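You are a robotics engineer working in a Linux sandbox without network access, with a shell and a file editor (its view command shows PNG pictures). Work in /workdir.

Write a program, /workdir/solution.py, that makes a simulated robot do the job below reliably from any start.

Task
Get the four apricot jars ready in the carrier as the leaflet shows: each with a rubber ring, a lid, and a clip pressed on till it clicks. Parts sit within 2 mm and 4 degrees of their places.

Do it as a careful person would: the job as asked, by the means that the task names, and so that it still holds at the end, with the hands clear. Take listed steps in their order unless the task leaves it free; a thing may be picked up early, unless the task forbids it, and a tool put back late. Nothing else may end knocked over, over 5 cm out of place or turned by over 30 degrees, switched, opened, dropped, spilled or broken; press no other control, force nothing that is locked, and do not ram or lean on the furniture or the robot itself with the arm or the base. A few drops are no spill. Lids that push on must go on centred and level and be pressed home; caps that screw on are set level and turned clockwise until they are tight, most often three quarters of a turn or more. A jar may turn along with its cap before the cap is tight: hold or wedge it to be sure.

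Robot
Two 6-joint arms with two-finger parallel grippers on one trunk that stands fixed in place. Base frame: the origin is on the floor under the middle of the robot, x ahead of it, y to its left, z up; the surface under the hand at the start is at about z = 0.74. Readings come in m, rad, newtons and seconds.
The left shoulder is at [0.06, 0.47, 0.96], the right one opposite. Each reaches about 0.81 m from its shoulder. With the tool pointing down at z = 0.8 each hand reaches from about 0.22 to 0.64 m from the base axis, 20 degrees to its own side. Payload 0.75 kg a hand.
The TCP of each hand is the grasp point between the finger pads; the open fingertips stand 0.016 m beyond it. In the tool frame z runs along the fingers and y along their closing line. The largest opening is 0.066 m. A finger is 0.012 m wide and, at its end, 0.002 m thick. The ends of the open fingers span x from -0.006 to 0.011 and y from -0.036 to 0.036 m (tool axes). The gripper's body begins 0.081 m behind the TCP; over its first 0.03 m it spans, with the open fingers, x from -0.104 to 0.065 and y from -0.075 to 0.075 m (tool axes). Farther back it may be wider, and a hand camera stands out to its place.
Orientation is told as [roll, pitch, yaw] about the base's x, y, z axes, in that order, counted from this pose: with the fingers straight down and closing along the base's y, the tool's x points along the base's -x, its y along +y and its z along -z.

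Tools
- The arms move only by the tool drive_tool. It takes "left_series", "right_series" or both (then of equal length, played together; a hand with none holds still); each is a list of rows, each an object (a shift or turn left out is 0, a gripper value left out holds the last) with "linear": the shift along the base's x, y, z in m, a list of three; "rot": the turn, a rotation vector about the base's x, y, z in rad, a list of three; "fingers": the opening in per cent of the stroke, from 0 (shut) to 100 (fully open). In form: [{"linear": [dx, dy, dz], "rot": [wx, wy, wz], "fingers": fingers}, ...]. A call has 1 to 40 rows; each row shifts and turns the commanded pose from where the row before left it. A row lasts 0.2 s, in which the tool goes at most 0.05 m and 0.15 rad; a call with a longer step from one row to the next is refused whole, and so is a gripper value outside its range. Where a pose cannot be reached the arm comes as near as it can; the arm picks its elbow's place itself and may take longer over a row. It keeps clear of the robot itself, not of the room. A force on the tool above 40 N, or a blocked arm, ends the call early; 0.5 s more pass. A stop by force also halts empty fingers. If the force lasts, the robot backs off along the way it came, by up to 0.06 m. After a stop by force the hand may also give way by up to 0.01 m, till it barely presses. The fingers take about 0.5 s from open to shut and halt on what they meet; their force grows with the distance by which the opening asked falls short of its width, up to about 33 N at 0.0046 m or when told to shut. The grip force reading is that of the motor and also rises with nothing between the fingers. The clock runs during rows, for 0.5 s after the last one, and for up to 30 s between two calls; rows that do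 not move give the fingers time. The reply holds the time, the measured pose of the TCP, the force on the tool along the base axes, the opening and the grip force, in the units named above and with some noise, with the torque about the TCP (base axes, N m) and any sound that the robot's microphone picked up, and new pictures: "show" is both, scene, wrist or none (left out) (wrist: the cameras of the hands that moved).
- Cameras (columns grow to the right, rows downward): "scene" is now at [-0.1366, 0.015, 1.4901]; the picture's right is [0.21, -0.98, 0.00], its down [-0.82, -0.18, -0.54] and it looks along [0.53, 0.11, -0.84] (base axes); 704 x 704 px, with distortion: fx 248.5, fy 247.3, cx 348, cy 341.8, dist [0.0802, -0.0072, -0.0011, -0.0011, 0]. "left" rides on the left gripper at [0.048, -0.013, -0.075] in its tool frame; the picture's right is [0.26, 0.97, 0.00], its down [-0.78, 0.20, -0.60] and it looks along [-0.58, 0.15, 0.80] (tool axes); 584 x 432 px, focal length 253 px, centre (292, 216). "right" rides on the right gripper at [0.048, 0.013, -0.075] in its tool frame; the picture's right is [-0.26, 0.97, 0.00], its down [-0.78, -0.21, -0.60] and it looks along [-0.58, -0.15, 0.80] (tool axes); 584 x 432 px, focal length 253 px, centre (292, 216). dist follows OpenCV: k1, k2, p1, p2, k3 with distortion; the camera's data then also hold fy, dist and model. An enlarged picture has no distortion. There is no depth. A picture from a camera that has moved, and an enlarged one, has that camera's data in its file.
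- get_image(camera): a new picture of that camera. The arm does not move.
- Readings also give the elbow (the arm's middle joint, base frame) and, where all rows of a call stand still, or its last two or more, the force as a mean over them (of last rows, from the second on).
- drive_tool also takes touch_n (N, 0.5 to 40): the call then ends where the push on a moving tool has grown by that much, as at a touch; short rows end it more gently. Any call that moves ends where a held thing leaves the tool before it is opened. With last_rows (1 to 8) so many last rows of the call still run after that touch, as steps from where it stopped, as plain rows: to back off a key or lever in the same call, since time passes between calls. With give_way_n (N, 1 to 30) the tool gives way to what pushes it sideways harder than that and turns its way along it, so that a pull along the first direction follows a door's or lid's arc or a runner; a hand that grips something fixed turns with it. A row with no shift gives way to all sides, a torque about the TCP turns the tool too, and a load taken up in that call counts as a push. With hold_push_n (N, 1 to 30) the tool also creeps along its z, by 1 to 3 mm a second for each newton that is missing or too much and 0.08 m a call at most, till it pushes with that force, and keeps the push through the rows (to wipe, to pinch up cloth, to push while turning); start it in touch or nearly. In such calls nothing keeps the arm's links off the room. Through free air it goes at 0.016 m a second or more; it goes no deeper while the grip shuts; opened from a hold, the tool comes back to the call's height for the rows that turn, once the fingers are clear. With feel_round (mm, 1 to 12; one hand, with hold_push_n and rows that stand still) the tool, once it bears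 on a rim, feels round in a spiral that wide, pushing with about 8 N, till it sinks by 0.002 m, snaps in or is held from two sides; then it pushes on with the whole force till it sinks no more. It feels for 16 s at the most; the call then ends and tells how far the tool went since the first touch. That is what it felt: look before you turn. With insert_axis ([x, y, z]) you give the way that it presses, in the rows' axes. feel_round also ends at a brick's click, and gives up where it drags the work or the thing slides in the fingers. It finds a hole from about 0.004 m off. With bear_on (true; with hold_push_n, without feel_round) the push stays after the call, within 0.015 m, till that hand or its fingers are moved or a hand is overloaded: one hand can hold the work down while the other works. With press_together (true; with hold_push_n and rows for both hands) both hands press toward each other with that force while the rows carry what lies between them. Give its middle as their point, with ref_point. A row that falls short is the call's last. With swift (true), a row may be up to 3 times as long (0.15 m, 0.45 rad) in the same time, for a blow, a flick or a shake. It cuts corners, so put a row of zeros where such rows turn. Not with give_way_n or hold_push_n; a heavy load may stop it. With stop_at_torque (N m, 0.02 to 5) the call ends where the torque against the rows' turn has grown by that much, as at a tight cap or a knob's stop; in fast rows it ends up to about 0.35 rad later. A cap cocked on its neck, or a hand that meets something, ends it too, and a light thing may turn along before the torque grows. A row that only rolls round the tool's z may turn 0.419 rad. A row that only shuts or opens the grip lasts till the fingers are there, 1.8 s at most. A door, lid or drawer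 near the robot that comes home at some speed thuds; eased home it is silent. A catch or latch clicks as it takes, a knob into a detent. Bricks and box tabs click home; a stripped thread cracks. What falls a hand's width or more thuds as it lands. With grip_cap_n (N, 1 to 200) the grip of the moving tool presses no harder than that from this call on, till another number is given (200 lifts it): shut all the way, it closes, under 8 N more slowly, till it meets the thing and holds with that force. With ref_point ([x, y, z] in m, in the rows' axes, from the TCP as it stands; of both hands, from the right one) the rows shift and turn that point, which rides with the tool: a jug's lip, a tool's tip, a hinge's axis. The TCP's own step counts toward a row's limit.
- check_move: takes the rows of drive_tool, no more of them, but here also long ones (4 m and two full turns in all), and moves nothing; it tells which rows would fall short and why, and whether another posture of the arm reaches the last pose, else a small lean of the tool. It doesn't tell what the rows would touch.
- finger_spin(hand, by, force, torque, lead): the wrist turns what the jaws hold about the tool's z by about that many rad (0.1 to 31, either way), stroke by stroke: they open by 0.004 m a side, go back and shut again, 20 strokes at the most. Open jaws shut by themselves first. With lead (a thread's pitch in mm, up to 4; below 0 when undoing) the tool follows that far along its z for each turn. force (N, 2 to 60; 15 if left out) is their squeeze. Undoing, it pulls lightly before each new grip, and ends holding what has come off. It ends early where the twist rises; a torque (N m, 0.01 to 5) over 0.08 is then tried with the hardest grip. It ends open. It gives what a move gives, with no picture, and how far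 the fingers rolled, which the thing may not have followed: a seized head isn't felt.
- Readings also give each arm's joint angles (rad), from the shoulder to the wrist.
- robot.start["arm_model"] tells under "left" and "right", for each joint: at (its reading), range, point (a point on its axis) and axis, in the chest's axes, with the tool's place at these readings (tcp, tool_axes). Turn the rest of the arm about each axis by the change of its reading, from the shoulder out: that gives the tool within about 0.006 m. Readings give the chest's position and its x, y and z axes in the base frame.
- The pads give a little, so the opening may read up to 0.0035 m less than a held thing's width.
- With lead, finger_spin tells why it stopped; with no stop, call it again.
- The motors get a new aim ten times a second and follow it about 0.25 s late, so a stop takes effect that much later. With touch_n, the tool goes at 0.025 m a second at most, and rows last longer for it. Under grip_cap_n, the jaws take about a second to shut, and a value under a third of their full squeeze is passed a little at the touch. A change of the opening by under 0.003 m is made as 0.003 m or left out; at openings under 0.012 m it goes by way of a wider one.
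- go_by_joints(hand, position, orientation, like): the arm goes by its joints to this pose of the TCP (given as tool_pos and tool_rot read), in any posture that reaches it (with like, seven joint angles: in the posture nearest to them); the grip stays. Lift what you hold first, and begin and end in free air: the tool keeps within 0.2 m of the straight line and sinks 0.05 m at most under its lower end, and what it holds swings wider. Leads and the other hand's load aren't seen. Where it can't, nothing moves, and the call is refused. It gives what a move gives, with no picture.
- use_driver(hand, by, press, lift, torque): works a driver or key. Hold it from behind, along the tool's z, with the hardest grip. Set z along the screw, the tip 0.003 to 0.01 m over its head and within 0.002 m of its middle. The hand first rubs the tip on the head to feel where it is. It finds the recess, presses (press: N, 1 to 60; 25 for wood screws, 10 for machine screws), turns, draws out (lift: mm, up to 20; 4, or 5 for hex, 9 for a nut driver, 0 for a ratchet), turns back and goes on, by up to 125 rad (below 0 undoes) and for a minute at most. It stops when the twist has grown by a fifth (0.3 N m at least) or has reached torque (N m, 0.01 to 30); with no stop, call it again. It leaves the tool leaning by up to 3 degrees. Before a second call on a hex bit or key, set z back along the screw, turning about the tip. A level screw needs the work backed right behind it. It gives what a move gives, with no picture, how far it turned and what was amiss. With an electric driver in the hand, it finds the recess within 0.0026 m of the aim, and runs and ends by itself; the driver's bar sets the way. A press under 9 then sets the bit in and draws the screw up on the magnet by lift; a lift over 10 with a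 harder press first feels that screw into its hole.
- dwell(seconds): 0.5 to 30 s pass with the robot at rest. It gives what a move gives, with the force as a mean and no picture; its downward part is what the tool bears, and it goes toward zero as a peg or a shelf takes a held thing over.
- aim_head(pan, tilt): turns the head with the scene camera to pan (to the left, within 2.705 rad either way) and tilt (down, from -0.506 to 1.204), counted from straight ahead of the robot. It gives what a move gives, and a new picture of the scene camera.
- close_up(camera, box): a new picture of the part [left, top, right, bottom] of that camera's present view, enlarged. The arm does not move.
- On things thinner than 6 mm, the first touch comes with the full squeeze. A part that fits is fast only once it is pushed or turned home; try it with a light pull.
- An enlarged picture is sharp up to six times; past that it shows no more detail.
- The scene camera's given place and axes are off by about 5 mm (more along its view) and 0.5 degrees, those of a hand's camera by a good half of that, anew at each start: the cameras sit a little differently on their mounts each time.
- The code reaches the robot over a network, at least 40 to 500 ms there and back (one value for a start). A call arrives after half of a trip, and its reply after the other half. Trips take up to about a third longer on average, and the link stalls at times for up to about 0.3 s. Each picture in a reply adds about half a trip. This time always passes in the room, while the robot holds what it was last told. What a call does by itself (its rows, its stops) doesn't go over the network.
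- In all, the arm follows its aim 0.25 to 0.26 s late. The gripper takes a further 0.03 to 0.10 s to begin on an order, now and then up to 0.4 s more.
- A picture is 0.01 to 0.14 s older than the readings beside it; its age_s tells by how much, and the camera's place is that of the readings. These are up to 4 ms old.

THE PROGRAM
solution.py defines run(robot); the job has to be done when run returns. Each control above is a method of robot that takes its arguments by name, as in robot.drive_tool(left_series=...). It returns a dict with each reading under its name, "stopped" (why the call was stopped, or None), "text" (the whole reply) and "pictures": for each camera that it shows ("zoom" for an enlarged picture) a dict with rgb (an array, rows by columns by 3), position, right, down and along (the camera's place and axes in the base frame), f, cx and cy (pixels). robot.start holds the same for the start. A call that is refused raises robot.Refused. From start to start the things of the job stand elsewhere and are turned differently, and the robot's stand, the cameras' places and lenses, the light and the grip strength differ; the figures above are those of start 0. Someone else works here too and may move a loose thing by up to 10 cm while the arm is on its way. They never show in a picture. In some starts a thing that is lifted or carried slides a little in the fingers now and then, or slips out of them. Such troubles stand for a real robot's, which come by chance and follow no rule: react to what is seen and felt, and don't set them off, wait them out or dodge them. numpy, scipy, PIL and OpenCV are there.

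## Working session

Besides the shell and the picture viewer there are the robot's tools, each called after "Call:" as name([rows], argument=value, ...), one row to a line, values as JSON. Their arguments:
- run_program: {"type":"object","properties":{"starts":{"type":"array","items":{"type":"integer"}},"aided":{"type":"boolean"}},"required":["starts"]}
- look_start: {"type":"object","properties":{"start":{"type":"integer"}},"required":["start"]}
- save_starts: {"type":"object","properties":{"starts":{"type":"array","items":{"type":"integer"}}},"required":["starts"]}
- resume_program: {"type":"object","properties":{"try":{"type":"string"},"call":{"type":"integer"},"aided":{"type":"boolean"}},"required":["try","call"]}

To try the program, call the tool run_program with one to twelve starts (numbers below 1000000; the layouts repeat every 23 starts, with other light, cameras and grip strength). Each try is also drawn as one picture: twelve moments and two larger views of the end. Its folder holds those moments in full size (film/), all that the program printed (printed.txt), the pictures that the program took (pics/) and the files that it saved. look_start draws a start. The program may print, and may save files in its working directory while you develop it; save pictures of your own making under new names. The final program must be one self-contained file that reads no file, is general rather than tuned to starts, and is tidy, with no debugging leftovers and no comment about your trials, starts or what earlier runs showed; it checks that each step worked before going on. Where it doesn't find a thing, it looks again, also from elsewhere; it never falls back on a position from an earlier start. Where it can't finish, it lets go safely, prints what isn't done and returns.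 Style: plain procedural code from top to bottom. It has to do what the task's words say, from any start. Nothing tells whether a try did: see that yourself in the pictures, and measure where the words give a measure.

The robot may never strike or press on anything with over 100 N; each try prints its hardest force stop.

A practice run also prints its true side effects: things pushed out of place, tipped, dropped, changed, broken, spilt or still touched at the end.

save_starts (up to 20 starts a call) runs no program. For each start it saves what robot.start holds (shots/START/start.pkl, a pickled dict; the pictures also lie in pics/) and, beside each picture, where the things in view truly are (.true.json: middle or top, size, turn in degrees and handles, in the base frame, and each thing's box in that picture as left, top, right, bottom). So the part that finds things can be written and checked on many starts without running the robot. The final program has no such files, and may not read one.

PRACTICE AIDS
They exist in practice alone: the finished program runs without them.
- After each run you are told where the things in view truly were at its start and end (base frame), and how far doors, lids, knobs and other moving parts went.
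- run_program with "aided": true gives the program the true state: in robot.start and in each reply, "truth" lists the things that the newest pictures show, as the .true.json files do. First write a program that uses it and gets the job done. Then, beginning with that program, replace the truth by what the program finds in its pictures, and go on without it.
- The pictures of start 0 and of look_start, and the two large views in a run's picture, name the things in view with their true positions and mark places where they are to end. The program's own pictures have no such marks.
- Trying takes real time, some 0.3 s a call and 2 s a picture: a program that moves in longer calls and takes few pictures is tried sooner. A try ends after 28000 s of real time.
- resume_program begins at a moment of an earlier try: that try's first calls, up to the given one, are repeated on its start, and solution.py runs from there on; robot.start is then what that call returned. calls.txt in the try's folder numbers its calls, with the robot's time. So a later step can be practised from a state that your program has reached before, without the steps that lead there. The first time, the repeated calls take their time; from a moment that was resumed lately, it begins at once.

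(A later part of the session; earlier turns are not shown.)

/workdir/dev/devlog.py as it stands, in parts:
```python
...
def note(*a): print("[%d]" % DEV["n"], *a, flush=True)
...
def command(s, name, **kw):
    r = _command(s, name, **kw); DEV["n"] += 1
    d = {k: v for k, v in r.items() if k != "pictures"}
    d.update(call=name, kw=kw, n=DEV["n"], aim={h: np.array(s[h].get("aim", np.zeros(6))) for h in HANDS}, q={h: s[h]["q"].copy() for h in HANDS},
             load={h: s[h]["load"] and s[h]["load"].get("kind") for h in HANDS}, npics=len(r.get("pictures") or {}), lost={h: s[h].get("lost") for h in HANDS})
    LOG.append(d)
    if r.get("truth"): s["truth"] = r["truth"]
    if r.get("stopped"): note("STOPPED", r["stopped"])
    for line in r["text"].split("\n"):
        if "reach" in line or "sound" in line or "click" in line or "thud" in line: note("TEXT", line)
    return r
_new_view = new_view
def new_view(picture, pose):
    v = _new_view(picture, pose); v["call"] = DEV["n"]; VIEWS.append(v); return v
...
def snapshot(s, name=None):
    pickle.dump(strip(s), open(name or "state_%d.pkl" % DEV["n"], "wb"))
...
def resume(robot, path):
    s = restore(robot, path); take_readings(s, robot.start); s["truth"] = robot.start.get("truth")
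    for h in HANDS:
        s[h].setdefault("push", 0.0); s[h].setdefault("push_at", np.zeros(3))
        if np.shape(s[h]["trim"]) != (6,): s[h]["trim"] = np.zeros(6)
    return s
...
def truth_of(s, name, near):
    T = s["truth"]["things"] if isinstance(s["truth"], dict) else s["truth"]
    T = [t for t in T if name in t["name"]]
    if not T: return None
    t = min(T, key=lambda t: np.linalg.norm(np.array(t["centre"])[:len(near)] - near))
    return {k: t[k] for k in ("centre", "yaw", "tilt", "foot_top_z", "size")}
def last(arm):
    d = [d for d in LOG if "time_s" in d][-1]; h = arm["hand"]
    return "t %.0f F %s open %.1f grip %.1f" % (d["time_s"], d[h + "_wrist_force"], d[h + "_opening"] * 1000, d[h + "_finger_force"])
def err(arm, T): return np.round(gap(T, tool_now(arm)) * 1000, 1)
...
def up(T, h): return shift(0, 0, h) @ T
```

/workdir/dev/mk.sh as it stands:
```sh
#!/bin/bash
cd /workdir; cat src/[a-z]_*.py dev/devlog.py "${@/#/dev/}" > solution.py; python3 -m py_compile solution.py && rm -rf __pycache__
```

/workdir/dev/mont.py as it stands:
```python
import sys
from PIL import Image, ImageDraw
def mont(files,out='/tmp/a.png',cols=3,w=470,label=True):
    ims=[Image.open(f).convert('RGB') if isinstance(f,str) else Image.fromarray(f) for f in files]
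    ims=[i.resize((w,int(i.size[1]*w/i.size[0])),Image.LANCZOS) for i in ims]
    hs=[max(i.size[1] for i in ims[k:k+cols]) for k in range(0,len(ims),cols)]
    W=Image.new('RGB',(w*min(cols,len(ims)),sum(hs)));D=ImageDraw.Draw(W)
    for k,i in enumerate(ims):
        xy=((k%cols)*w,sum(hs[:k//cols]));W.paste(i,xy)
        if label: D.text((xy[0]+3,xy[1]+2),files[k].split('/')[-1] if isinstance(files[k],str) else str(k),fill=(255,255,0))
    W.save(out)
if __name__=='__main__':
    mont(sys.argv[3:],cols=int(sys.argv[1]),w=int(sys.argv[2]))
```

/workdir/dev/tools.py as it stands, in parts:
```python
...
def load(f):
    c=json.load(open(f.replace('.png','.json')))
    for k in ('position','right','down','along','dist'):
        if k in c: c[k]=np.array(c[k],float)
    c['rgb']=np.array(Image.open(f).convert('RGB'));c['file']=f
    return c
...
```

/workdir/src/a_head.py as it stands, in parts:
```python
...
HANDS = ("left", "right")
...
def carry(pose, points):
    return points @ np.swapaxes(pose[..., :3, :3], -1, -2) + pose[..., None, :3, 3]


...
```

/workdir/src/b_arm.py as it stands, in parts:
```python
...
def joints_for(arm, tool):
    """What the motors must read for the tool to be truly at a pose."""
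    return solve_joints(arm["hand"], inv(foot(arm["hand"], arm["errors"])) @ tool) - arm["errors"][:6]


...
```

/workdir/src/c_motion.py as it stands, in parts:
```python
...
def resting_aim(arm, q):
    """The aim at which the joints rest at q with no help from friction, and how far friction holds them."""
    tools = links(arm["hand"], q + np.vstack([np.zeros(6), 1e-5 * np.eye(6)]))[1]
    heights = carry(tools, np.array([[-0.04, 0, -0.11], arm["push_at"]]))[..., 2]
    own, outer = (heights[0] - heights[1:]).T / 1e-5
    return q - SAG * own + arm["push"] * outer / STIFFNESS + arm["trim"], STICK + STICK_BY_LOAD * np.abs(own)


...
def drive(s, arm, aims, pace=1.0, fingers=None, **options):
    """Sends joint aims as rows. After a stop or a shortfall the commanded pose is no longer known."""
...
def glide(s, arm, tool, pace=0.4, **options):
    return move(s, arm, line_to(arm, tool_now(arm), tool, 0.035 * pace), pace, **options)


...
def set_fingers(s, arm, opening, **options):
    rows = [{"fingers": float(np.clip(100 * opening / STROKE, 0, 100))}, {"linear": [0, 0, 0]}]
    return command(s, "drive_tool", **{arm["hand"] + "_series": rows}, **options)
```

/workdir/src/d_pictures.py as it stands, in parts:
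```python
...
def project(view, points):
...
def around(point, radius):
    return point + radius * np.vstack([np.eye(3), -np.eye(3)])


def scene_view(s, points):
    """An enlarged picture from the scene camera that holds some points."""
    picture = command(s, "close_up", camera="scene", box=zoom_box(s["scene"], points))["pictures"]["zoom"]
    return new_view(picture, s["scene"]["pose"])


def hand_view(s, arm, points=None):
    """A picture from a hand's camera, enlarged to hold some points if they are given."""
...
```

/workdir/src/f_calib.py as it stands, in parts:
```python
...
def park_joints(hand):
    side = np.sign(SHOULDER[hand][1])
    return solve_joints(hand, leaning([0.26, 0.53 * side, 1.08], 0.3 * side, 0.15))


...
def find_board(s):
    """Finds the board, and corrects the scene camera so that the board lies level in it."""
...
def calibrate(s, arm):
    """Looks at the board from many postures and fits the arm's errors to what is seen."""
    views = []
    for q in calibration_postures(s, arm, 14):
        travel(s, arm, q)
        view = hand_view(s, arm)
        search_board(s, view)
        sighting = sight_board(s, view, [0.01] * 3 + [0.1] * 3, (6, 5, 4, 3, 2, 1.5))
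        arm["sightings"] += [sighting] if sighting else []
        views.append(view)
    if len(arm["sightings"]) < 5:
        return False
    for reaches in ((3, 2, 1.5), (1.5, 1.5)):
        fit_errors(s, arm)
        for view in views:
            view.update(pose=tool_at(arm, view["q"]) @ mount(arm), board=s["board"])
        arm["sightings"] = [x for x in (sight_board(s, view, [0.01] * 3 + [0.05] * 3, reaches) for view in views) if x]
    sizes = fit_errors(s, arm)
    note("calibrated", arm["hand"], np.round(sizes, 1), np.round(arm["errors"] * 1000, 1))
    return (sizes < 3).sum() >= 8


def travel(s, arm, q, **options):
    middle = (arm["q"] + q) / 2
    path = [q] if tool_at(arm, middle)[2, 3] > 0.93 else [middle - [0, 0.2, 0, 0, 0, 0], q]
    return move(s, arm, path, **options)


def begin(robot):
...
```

Call:
resume_program(try="023_start0", call=181, aided=true)

```text
start 0: the program ran to its end; ended at 322 s after 43 calls; force stops 0; side effects: none; picture: runs/024_start0/film.png
truly, at the start (base frame, m): jar carrier middle [0.54, 0.025, 0.764], turned -90.0 degrees; apricot jar middle [0.615, 0.225, 0.798], turned -90.0 degrees; rubber ring middle [0.645, -0.14, 0.761], turned -90.0 degrees; tin lid middle [0.694, -0.31, 0.752], turned 29.0 degrees; apricot jar middle [0.622, 0.484, 0.768], turned -4.0 degrees; rubber ring middle [0.645, -0.215, 0.761], turned -90.0 degrees; tin lid middle [0.573, -0.305, 0.754], turned -90.0 degrees; apricot jar middle [0.525, 0.225, 0.798], turned -90.0 degrees; rubber ring middle [0.573, -0.14, 0.761], turned -90.0 degrees; tin lid middle [0.497, -0.305, 0.754], turned -90.0 degrees; apricot jar middle [0.521, 0.347, 0.798], turned -167.0 degrees; rubber ring middle [0.573, -0.215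, 0.761], turned -90.0 degrees; tin lid middle [0.497, -0.225, 0.754], turned -90.0 degrees; spring clip middle [0.42, 0.176, 0.753], turned -91.0 degrees; spring clip middle [0.455, 0.26, 0.767], turned -90.0 degrees; spring clip middle [0.439, 0.385, 0.755], turned -113.0 degrees
truly, at the end (base frame, m): jar carrier middle [0.54, 0.025, 0.764], turned -90.0 degrees; apricot jar middle [0.615, 0.225, 0.798], turned -90.0 degrees; rubber ring middle [0.645, -0.14, 0.761], turned -90.0 degrees; tin lid middle [0.694, -0.31, 0.752], turned 29.0 degrees; apricot jar middle [0.622, 0.484, 0.768], turned -4.0 degrees; rubber ring middle [0.645, -0.215, 0.761], turned -90.0 degrees; tin lid middle [0.573, -0.305, 0.754], turned -90.0 degrees; apricot jar middle [0.496, -0.021, 0.806], turned -112.0 degrees; rubber ring middle [0.573, -0.14, 0.761], turned -90.0 degrees; tin lid middle [0.497, -0.305, 0.754], turned -90.0 degrees; apricot jar middle [0.521, 0.347, 0.798], turned -167.0 degrees; rubber ring middle [0.497, -0.021, 0.847], turned -73.0 degrees; tin lid middle [0.496, -0.021, 0.854], turned -76.0 degrees; spring clip middle [0.42, 0.176, 0.753], turned -91.0 degrees; spring clip middle [0.497, -0.021, 0.855], turned -90.0 degrees; spring clip middle [0.361, -0.192, 0.746], turned -176.0 degrees
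12, 0.03]} {'centre': [0.497, -0.02, 0.854], 'yaw': -74.0, 'tilt': 0, 'foot_top_z': [0.849, 0.86], 'size': [0.054, 0.054, 0.011]}
[23] 0.02 [ 0.3 -0.2 18.8 -0.7 -2.5  1. ] t 304 F [5.1, -8.2, 0.1] open 61.2 grip 32.6
[24] 0.015 [ 0.2  0.5 13.3  3.4 -1.   2.2] t 305 F [-0.4, 1.3, -0.7] open 61.2 grip 33.4
[25] 0.011 [ 0.4  0.2  7.8  1.3 -0.   3.4] t 306 F [4.3, -7.8, -1.4] open 61.2 grip 32.9
[26] 0.008 [ 1.2 -0.6  8.6 -3.9 -5.1  1.2] t 308 F [2.7, -5.0, 0.1] open 61.2 grip 32.7
[27] {'centre': [0.498, -0.022, 0.862], 'yaw': -90.0, 'tilt': 0, 'foot_top_z': [0.847, 0.878], 'size': [0.062, 0.012, 0.03]} {'centre': [0.497, -0.02, 0.854], 'yaw': -74.0, 'tilt': 0, 'foot_top_z': [0.849, 0.86], 'size': [0.054, 0.054, 0.011]}
[28] 0.005 [-0.4  0.7  3.9  5.8  0.8 -4.9] t 309 F [-4.5, 6.8, -1.2] open 61.2 grip 33.1
[29] 0.002 [ 0.8 -0.9  4.2 -6.6 -6.  -1.6] t 310 F [2.9, -3.2, -0.2] open 61.2 grip 33.3
[30] {'centre': [0.497, -0.022, 0.858], 'yaw': -90.0, 'tilt': 0, 'foot_top_z': [0.843, 0.873], 'size': [0.062, 0.012, 0.03]} {'centre': [0.497, -0.021, 0.854], 'yaw': -74.0, 'tilt': 0, 'foot_top_z': [0.849, 0.86], 'size': [0.054, 0.054, 0.011]}
[31] 0 [ 0.1  0.1  2.1  1.1 -4.1  1.7] t 311 F [-4.5, 7.2, 0.0] open 61.2 grip 33.4
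[32] -0.003 [ 0.3 -0.5  1.7 -4.9 -7.3  5. ] t 313 F [-4.7, 6.9, 0.8] open 61.2 grip 33.3
[33] -0.006 [  1.   -1.7   1.7  -5.4 -10.9  -1.7] t 314 F [-5.4, 6.4, 3.3] open 61.2 grip 33.2
[34] {'centre': [0.497, -0.022, 0.856], 'yaw': -90.0, 'tilt': 1, 'foot_top_z': [0.84, 0.871], 'size': [0.062, 0.012, 0.03]} {'centre': [0.497, -0.022, 0.855], 'yaw': -75.0, 'tilt': 1, 'foot_top_z': [0.849, 0.861], 'size': [0.054, 0.054, 0.011]}
[35] -0.01 [  1.7  -2.4   2.   -4.5 -16.2  -5.7] t 315 F [-5.1, 7.9, 5.9] open 61.2 grip 33.0
[36] -0.014 [  3.3  -3.1   1.6  -6.7 -28.3  -6.1] t 317 F [0.2, -2.4, 8.9] open 61.2 grip 33.6
[37] {'centre': [0.5, -0.024, 0.856], 'yaw': -90.0, 'tilt': 1, 'foot_top_z': [0.84, 0.871], 'size': [0.062, 0.012, 0.03]} {'centre': [0.499, -0.023, 0.855], 'yaw': -76.0, 'tilt': 2, 'foot_top_z': [0.848, 0.862], 'size': [0.054, 0.054, 0.011]}
[42] {'centre': [0.497, -0.021, 0.855], 'yaw': -90.0, 'tilt': 0, 'foot_top_z': [0.84, 0.87], 'size': [0.062, 0.012, 0.03]} {'centre': [0.496, -0.021, 0.854], 'yaw': -76.0, 'tilt': 0, 'foot_top_z': [0.849, 0.86], 'size': [0.054, 0.054, 0.011]} {'centre': [0.496, -0.021, 0.806], 'yaw': -112.0, 'tilt': 0, 'foot_top_z': [0.757, 0.855], 'size': [0.058, 0.058, 0.098]}
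calls 43 pictures 12 real 152 s cpu 1 s
```

```bash
cd /workdir; head -20 runs/024_start0/printed.txt | cut -c1-260; ls runs/024_start0/pics/*.png; python3 dev/mont.py 4 440 runs/024_start0/pics/*.png
```

```text
[-0.6867  0.5171  2.195   1.9537  0.5108 -2.6106]
[6] {'centre': [0.455, 0.26, 0.767], 'yaw': -90.0, 'tilt': 0, 'foot_top_z': [0.752, 0.782], 'size': [0.062, 0.012, 0.03]}
[7] [-0.8  0.2 -1.1  0.1  1.4 -2.5]
[8] t 282 F [-3.0, 2.1, 0.4] open 61.2 grip 32.9
[9] {'centre': [0.455, 0.261, 0.767], 'yaw': -90.0, 'tilt': 1, 'foot_top_z': [0.752, 0.783], 'size': [0.062, 0.012, 0.03]}
[10] t 287 F [-1.1, 0.4, -1.4] open 61.2 grip 33.2
[11] {'centre': [0.455, 0.261, 0.919], 'yaw': -90.0, 'tilt': 0, 'foot_top_z': [0.904, 0.935], 'size': [0.062, 0.012, 0.03]}
[-1.0249  0.9546  0.8811  0.7602  1.001  -1.4058]
[21] {'centre': [0.496, -0.021, 0.883], 'yaw': -90.0, 'tilt': 1, 'foot_top_z': [0.868, 0.899], 'size': [0.062, 0.012, 0.03]} {'centre': [0.497, -0.02, 0.854], 'yaw': -74.0, 'tilt': 0, 'foot_top_z': [0.849, 0.86], 'size': [0.054, 0.054, 0.011]}
[23] 0.02 [ 0.3 -0.2 18.8 -0.7 -2.5  1. ] t 304 F [5.1, -8.2, 0.1] open 61.2 grip 32.6
[24] 0.015 [ 0.2  0.5 13.3  3.4 -1.   2.2] t 305 F [-0.4, 1.3, -0.7] open 61.2 grip 33.4
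[25] 0.011 [ 0.4  0.2  7.8  1.3 -0.   3.4] t 306 F [4.3, -7.8, -1.4] open 61.2 grip 32.9
[26] 0.008 [ 1.2 -0.6  8.6 -3.9 -5.1  1.2] t 308 F [2.7, -5.0, 0.1] open 61.2 grip 32.7
[27] {'centre': [0.498, -0.022, 0.862], 'yaw': -90.0, 'tilt': 0, 'foot_top_z': [0.847, 0.878], 'size': [0.062, 0.012, 0.03]} {'centre': [0.497, -0.02, 0.854], 'yaw': -74.0, 'tilt': 0, 'foot_top_z': [0.849, 0.86], 'size': [0.054, 0.054, 0.011]}
[28] 0.005 [-0.4  0.7  3.9  5.8  0.8 -4.9] t 309 F [-4.5, 6.8, -1.2] open 61.2 grip 33.1
[29] 0.002 [ 0.8 -0.9  4.2 -6.6 -6.  -1.6] t 310 F [2.9, -3.2, -0.2] open 61.2 grip 33.3
[30] {'centre': [0.497, -0.022, 0.858], 'yaw': -90.0, 'tilt': 0, 'foot_top_z': [0.843, 0.873], 'size': [0.062, 0.012, 0.03]} {'centre': [0.497, -0.021, 0.854], 'yaw': -74.0, 'tilt': 0, 'foot_top_z': [0.849, 0.86], 'size': [0.054, 0.054, 0.011]}
[31] 0 [ 0.1  0.1  2.1  1.1 -4.1  1.7] t 311 F [-4.5, 7.2, 0.0] open 61.2 grip 33.4
[32] -0.003 [ 0.3 -0.5  1.7 -4.9 -7.3  5. ] t 313 F [-4.7, 6.9, 0.8] open 61.2 grip 33.3
[33] -0.006 [  1.   -1.7   1.7  -5.4 -10.9  -1.7] t 314 F [-5.4, 6.4, 3.3] open 61.2 grip 33.2
runs/024_start0/pics/224_zoom.png
runs/024_start0/pics/227_zoom.png
runs/024_start0/pics/229_zoom.png
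runs/024_start0/pics/240_zoom.png
runs/024_start0/pics/241_zoom.png
runs/024_start0/pics/247_zoom.png
runs/024_start0/pics/250_zoom.png
runs/024_start0/pics/254_zoom.png
runs/024_start0/pics/257_zoom.png
runs/024_start0/pics/258_zoom.png
runs/024_start0/pics/262_zoom.png
runs/024_start0/pics/263_zoom.png
```

View /tmp/a.png

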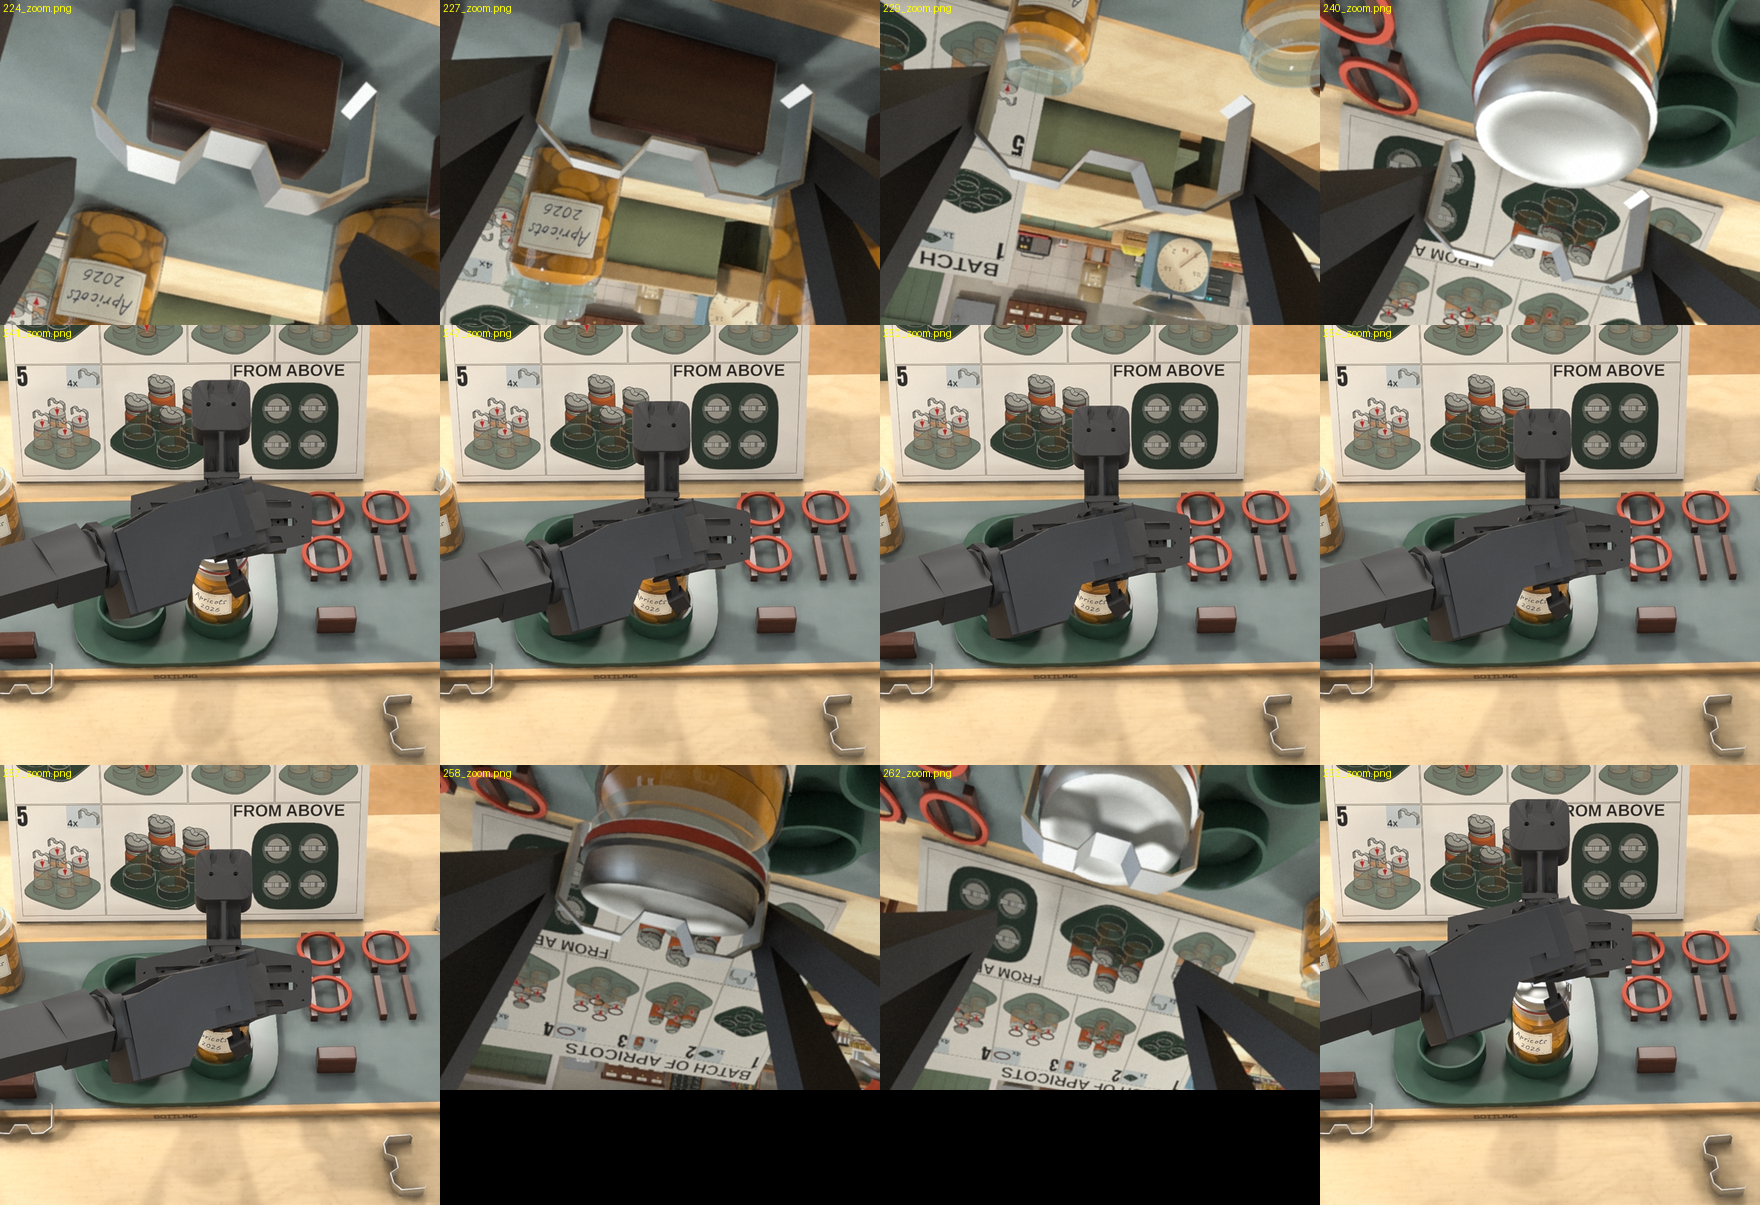

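```bash
cd /workdir; ls runs/024_start0; cat > dev/x6.py <<'E'
def experiment(robot):
    s = resume(robot, "/workdir/runs/024_start0/state_22.pkl"); cy = 0.025
    arm = s["left"]; G, hold, top = s["G"], s["hold"], s["top"]
    glide(s, arm, up(G, 0.010)); glide(s, arm, up(G, 0.002), free=False); note(err(arm, G), last(arm))
    arm["push_at"] = hold[:3, 3]
    q = joints_for(arm, up(G, 0.001))
    for F in (3, 6, 10, 14, 18, 22, 26, 30, 34):
        arm["push"] = F
        r = drive(s, arm, [resting_aim(arm, q)[0]] * 2, 0.2); note(F, err(arm, G), last(arm))
        if "click" in r["text"] or r["stopped"]: print(r["text"]); break
    scene_view(s, around(top, 0.036)); note(truth_of(s, "clip", top), truth_of(s, "lid", top))
    hand_view(s, arm, around(top, 0.05))
    arm["push"] = 0
    r = drive(s, arm, [resting_aim(arm, q)[0]] * 2, 0.2); note(err(arm, G), last(arm))
    set_fingers(s, arm, 0.066)
    glide(s, arm, up(G, 0.05))
    hand_view(s, arm, around(top, 0.05)); note(truth_of(s, "clip", top), truth_of(s, "lid", top), truth_of(s, "apricot", top))
    snapshot(s)
E
bash dev/mk.sh x6.py
```

```text
calls.txt
film
film.png
log.pkl
pics
printed.txt
solution.py
state_22.pkl
state_43.pkl
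views.pkl
```

Call:
resume_program(try="024_start0", call=203, aided=true)

```text
start 0: the program ran to its end; ended at 322 s after 17 calls; force stops 0; side effects: none; picture: runs/025_start0/film.png
truly, at the start (base frame, m): jar carrier middle [0.54, 0.025, 0.764], turned -90.0 degrees; apricot jar middle [0.615, 0.225, 0.798], turned -90.0 degrees; rubber ring middle [0.645, -0.14, 0.761], turned -90.0 degrees; tin lid middle [0.694, -0.31, 0.752], turned 29.0 degrees; apricot jar middle [0.622, 0.484, 0.768], turned -4.0 degrees; rubber ring middle [0.645, -0.215, 0.761], turned -90.0 degrees; tin lid middle [0.573, -0.305, 0.754], turned -90.0 degrees; apricot jar middle [0.525, 0.225, 0.798], turned -90.0 degrees; rubber ring middle [0.573, -0.14, 0.761], turned -90.0 degrees; tin lid middle [0.497, -0.305, 0.754], turned -90.0 degrees; apricot jar middle [0.521, 0.347, 0.798], turned -167.0 degrees; rubber ring middle [0.573, -0.215, 0.761], turned -90.0 degrees; tin lid middle [0.497, -0.225, 0.754], turned -90.0 degrees; spring clip middle [0.42, 0.176, 0.753], turned -91.0 degrees; spring clip middle [0.455, 0.26, 0.767], turned -90.0 degrees; spring clip middle [0.439, 0.385, 0.755], turned -113.0 degrees
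truly, at the end (base frame, m): jar carrier middle [0.54, 0.025, 0.764], turned -90.0 degrees; apricot jar middle [0.615, 0.225, 0.798], turned -90.0 degrees; rubber ring middle [0.645, -0.14, 0.761], turned -90.0 degrees; tin lid middle [0.694, -0.31, 0.752], turned 29.0 degrees; apricot jar middle [0.622, 0.484, 0.768], turned -4.0 degrees; rubber ring middle [0.645, -0.215, 0.761], turned -90.0 degrees; tin lid middle [0.573, -0.305, 0.754], turned -90.0 degrees; apricot jar middle [0.495, -0.019, 0.806], turned -112.0 degrees; rubber ring middle [0.573, -0.14, 0.761], turned -90.0 degrees; tin lid middle [0.497, -0.305, 0.754], turned -90.0 degrees; apricot jar middle [0.521, 0.347, 0.798], turned -167.0 degrees; rubber ring middle [0.495, -0.02, 0.847], turned -72.0 degrees; tin lid middle [0.495, -0.018, 0.854], turned -74.0 degrees; spring clip middle [0.42, 0.176, 0.753], turned -91.0 degrees; spring clip middle [0.495, -0.019, 0.854], turned -90.0 degrees; spring clip middle [0.439, 0.385, 0.755], turned -113.0 degrees
[2] [ 0.2 -0.3  1.7 -0.6 -0.8 -0. ] t 305 F [0.6, -3.1, 0.7] open 61.2 grip 32.5
[3] 3 [ 0.2 -0.6  1.6 -4.5  0.3  0.9] t 306 F [0.4, -0.3, 1.0] open 61.2 grip 33.3
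[4] 6 [ 0.2 -0.3  1.3 -5.5 -1.7  0.8] t 308 F [0.8, -0.1, 7.9] open 61.2 grip 32.8
[5] 10 [-0.3 -0.   1.3 -7.9  5.   5.2] t 309 F [-2.2, 4.8, 8.5] open 61.2 grip 33.0
[6] 14 [-0.7  0.5  1.1 -2.8  7.2  5.2] t 310 F [-1.6, 4.7, 12.9] open 61.2 grip 32.6
[7] 18 [-0.5  0.4 -0.1 -8.2  9.8  7.8] t 311 F [4.2, -5.9, 17.2] open 61.2 grip 33.2
[8] 22 [-0.6  0.5 -0.1 -9.3 11.5  8.4] t 312 F [3.6, -5.6, 23.0] open 61.2 grip 33.0
[9] 26 [-0.7  0.5 -0.3 -8.2 12.4  7.3] t 314 F [-0.3, 2.6, 25.5] open 61.2 grip 33.3
[10] 30 [ -0.9   0.7  -1.1 -12.6  18.2   9.7] t 315 F [4.8, -5.8, 28.7] open 61.2 grip 33.5
[11] 34 [ -1.5   1.   -2.9 -14.9  24.7  11.4] t 316 F [5.7, -6.0, 30.9] open 61.2 grip 32.9
[12] {'centre': [0.495, -0.019, 0.854], 'yaw': -89.0, 'tilt': 0, 'foot_top_z': [0.839, 0.869], 'size': [0.062, 0.012, 0.03]} {'centre': [0.495, -0.019, 0.854], 'yaw': -74.0, 'tilt': 0, 'foot_top_z': [0.849, 0.86], 'size': [0.054, 0.054, 0.011]}
[14] [-2.2  1.  -2.8  1.9 15.5  4.8] t 319 F [-3.5, 3.7, -3.3] open 61.2 grip 33.4
[17] {'centre': [0.495, -0.019, 0.854], 'yaw': -90.0, 'tilt': 0, 'foot_top_z': [0.839, 0.869], 'size': [0.062, 0.012, 0.03]} {'centre': [0.495, -0.018, 0.854], 'yaw': -74.0, 'tilt': 0, 'foot_top_z': [0.849, 0.86], 'size': [0.054, 0.054, 0.011]} {'centre': [0.495, -0.019, 0.806], 'yaw': -112.0, 'tilt': 0, 'foot_top_z': [0.757, 0.855], 'size': [0.058, 0.058, 0.098]}
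calls 17 pictures 3 real 75 s cpu 0 s
```

```bash
cd /workdir; python3 - <<'E'
import pickle
L=pickle.load(open('runs/025_start0/log.pkl','rb'))
for d in L:
    print(d['n'],d['call'],[l for l in d['text'].split('\n') if not l.startswith(('left_','right_','chest','head','time_s'))], [k for k in d if k not in L[0]])
print(list(L[0].keys()))
E
tail -22 runs/025_start0/calls.txt | cut -c1-200
```

```text
1 drive_tool ["left joints allow a turn about the tool's z of: [4.363, -1.571]", 'stops so far: 1, the hardest at 47 N'] []
2 drive_tool ["left joints allow a turn about the tool's z of: [4.363, -1.571]", 'stops so far: 1, the hardest at 47 N'] []
3 drive_tool ["left joints allow a turn about the tool's z of: [4.363, -1.571]", 'stops so far: 1, the hardest at 47 N'] []
4 drive_tool ["left joints allow a turn about the tool's z of: [4.363, -1.571]", 'stops so far: 1, the hardest at 47 N'] []
5 drive_tool ["left joints allow a turn about the tool's z of: [4.363, -1.571]", 'stops so far: 1, the hardest at 47 N'] []
6 drive_tool ["left joints allow a turn about the tool's z of: [4.363, -1.571]", 'stops so far: 1, the hardest at 47 N'] []
7 drive_tool ["left joints allow a turn about the tool's z of: [4.363, -1.571]", 'heard: snap', 'stops so far: 1, the hardest at 47 N'] ['heard']
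8 drive_tool ["left joints allow a turn about the tool's z of: [4.363, -1.571]", 'stops so far: 1, the hardest at 47 N'] []
9 drive_tool ["left joints allow a turn about the tool's z of: [4.363, -1.571]", 'stops so far: 1, the hardest at 47 N'] []
10 drive_tool ["left joints allow a turn about the tool's z of: [4.363, -1.571]", 'stops so far: 1, the hardest at 47 N'] []
11 drive_tool ["left joints allow a turn about the tool's z of: [4.363, -1.571]", 'stops so far: 1, the hardest at 47 N'] []
12 close_up ['6.00 times; it has an f, cx and cy of its own'] ['6.00 times; it has an f, cx and cy of its own']
13 close_up ['1.62 times; it has an f, cx and cy of its own'] ['1.62 times; it has an f, cx and cy of its own']
14 drive_tool ["left joints allow a turn about the tool's z of: [4.363, -1.571]", 'stops so far: 1, the hardest at 47 N'] []
15 drive_tool ["left joints allow a turn about the tool's z of: [4.363, -1.571]", 'stops so far: 1, the hardest at 47 N'] ['left_mean force', 'right_mean force']
16 drive_tool ["left joints allow a turn about the tool's z of: [4.363, -1.745]", 'stops so far: 1, the hardest at 47 N'] []
17 close_up ['1.47 times; it has an f, cx and cy of its own'] ['1.47 times; it has an f, cx and cy of its own']
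['stopped', 'text', 'time_s', 'left_tool_pos', 'left_tool_rot', 'left_wrist_force', 'left_ft_torque', 'left_opening', 'left_finger_force', 'left_joint angles', 'left_elbow', 'right_tool_pos', 'right_tool_rot', 'right_wrist_force', 'right_ft_torque', 'right_opening', 'right_finger_force', 'right_joint angles', 'right_elbow', "left joints allow a turn about the tool's z of", 'chest position', 'chest axes', 'head pan, tilt', 'stops so far', 'truth', 'call', 'kw', 'n', 'aim', 'q', 'load', 'npics', 'lost']
199 299.6 s drive_tool
200 300.8 s drive_tool
201 302.1 s drive_tool
202 302.2 s close_up
203 302.3 s close_up
204 304.0 s drive_tool
205 305.4 s drive_tool
206 306.4 s drive_tool
207 307.6 s drive_tool
208 308.8 s drive_tool
209 310.0 s drive_tool
210 311.1 s drive_tool
211 312.3 s drive_tool
212 313.5 s drive_tool
213 314.7 s drive_tool
214 315.9 s drive_tool
215 316.0 s close_up
216 316.1 s close_up
217 318.9 s drive_tool
218 320.1 s drive_tool
219 322.1 s drive_tool
220 322.2 s close_up
```

```bash
cd /workdir; ls runs/011_start19/pics/*.png | head -12; python3 dev/mont.py 2 704 $(ls runs/011_start19/pics/*zoom.png | head -4)
```

```text
runs/011_start19/pics/000_left.png
runs/011_start19/pics/000_right.png
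runs/011_start19/pics/000_scene.png
runs/011_start19/pics/006_scene.png
runs/011_start19/pics/007_zoom.png
runs/011_start19/pics/008_zoom.png
runs/011_start19/pics/009_zoom.png
runs/011_start19/pics/010_zoom.png
runs/011_start19/pics/013_left.png
runs/011_start19/pics/015_left.png
runs/011_start19/pics/018_left.png
runs/011_start19/pics/020_left.png
```

View /tmp/a.png

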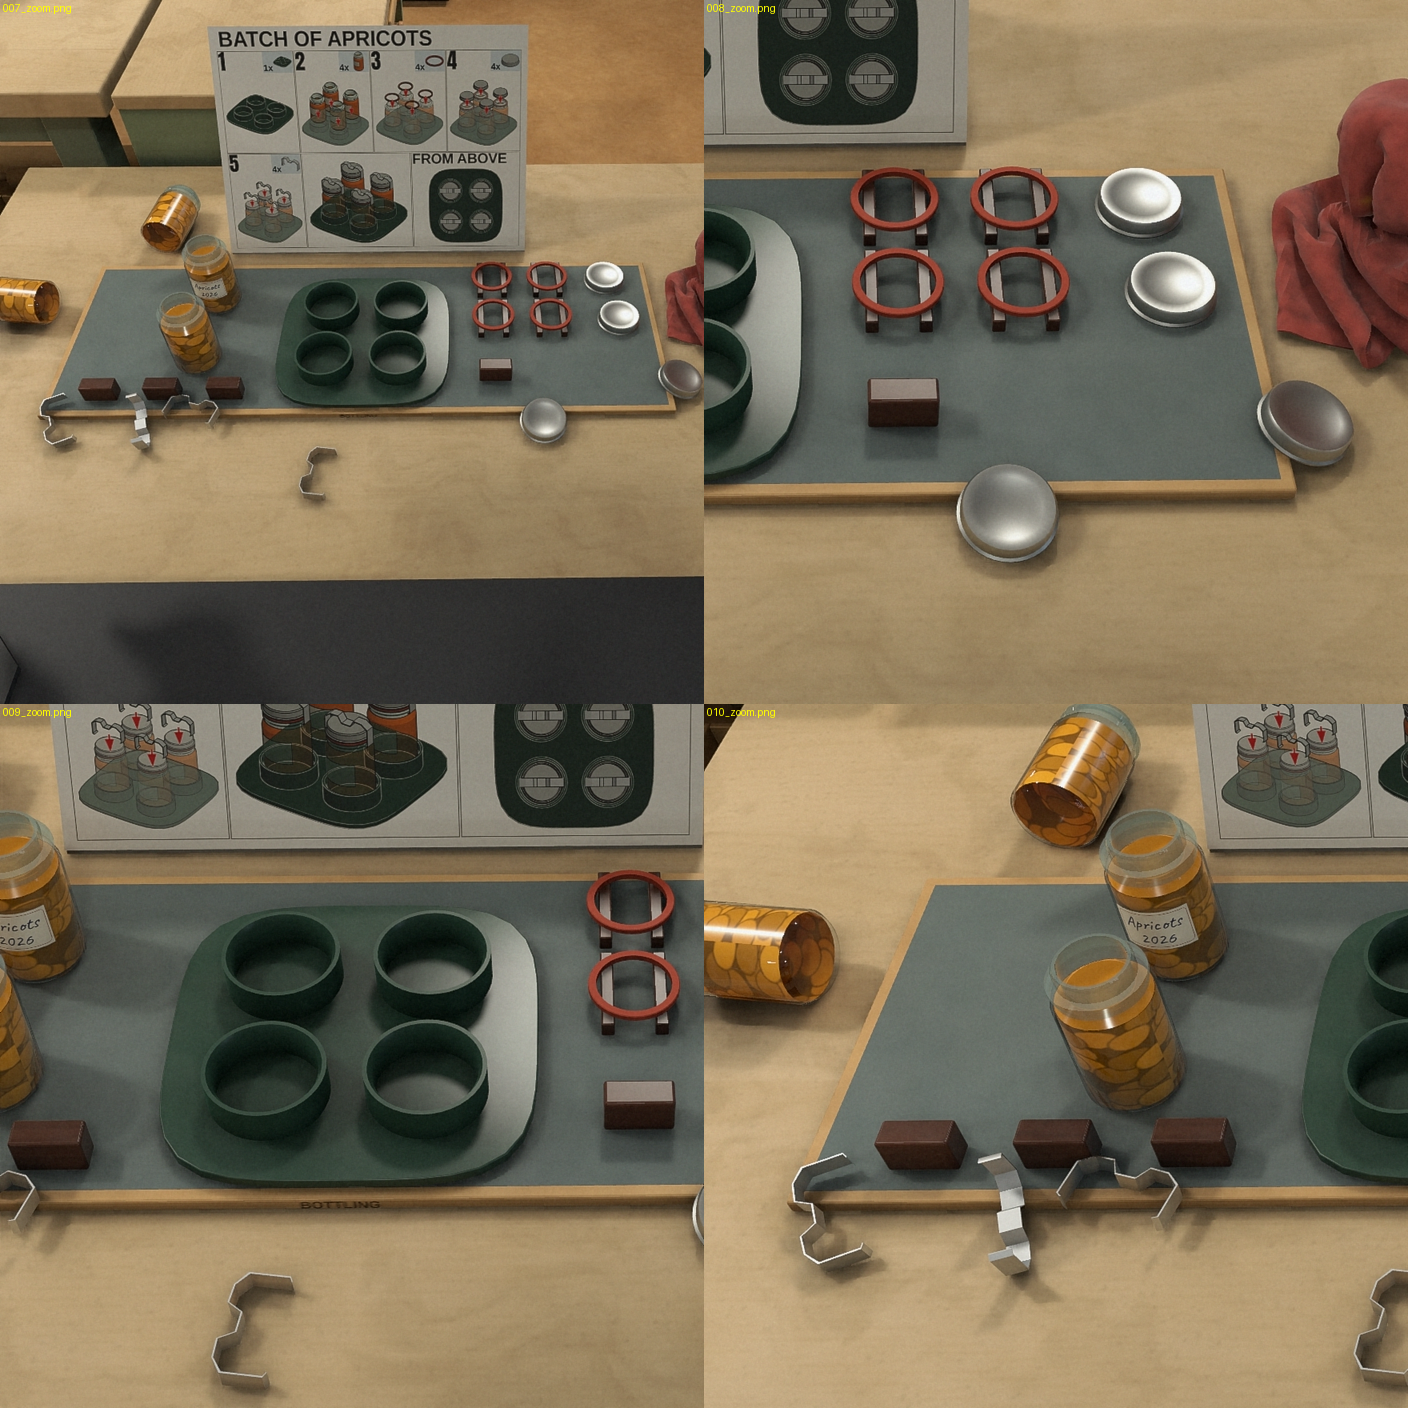

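```bash
cd /workdir; python3 - <<'E'
import re
p='dev/devlog.py'; t=open(p).read()
t=t.replace('''    for line in r["text"].split("\\n"):
        if "reach" in line or "sound" in line or "click" in line or "thud" in line: note("TEXT", line)''','''    for line in r["text"].split("\\n"):
        if "reach" in line or "heard" in line: note("TEXT", line)''')
open(p,'w').write(t)
p='src/f_calib.py'; t=open(p).read()
t=t.replace('''note("calibrated", arm["hand"], np.round(sizes, 1), np.round(arm["errors"] * 1000, 1))''','''note("calibrated", arm["hand"], len(sizes), np.round(np.sort(sizes)[[len(sizes) // 2, -2, -1]], 1))''')
open(p,'w').write(t)
E
cat > dev/x7.py <<'E'
def experiment(robot):
    s = begin(robot)
    if not find_board(s): note("no board"); return
    corners = carry(s["board"], np.array([[x, y, z] for x, z in ((-0.29, 0), (0.30, 0.06)) for y in (-0.52, 0.60)]))
    px = project(s["scene"], corners); low, high = px.min(0), px.max(0)
    side = 704 / 6; counts = np.ceil((high - low) / (side - 4)).astype(int)
    for v in np.linspace(low[1], high[1] - side, counts[1]):
        for u in np.linspace(low[0], high[0] - side, counts[0]):
            new_view(command(s, "close_up", camera="scene", box=[u, v, u + side, v + side])["pictures"]["zoom"], s["scene"]["pose"])
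    note(np.round(high - low), counts)
    for h in HANDS:
        calibrate(s, s[h]); travel(s, s[h], park_joints(h))
    snapshot(s)
E
bash dev/mk.sh x7.py
```

```text
(no output)
```

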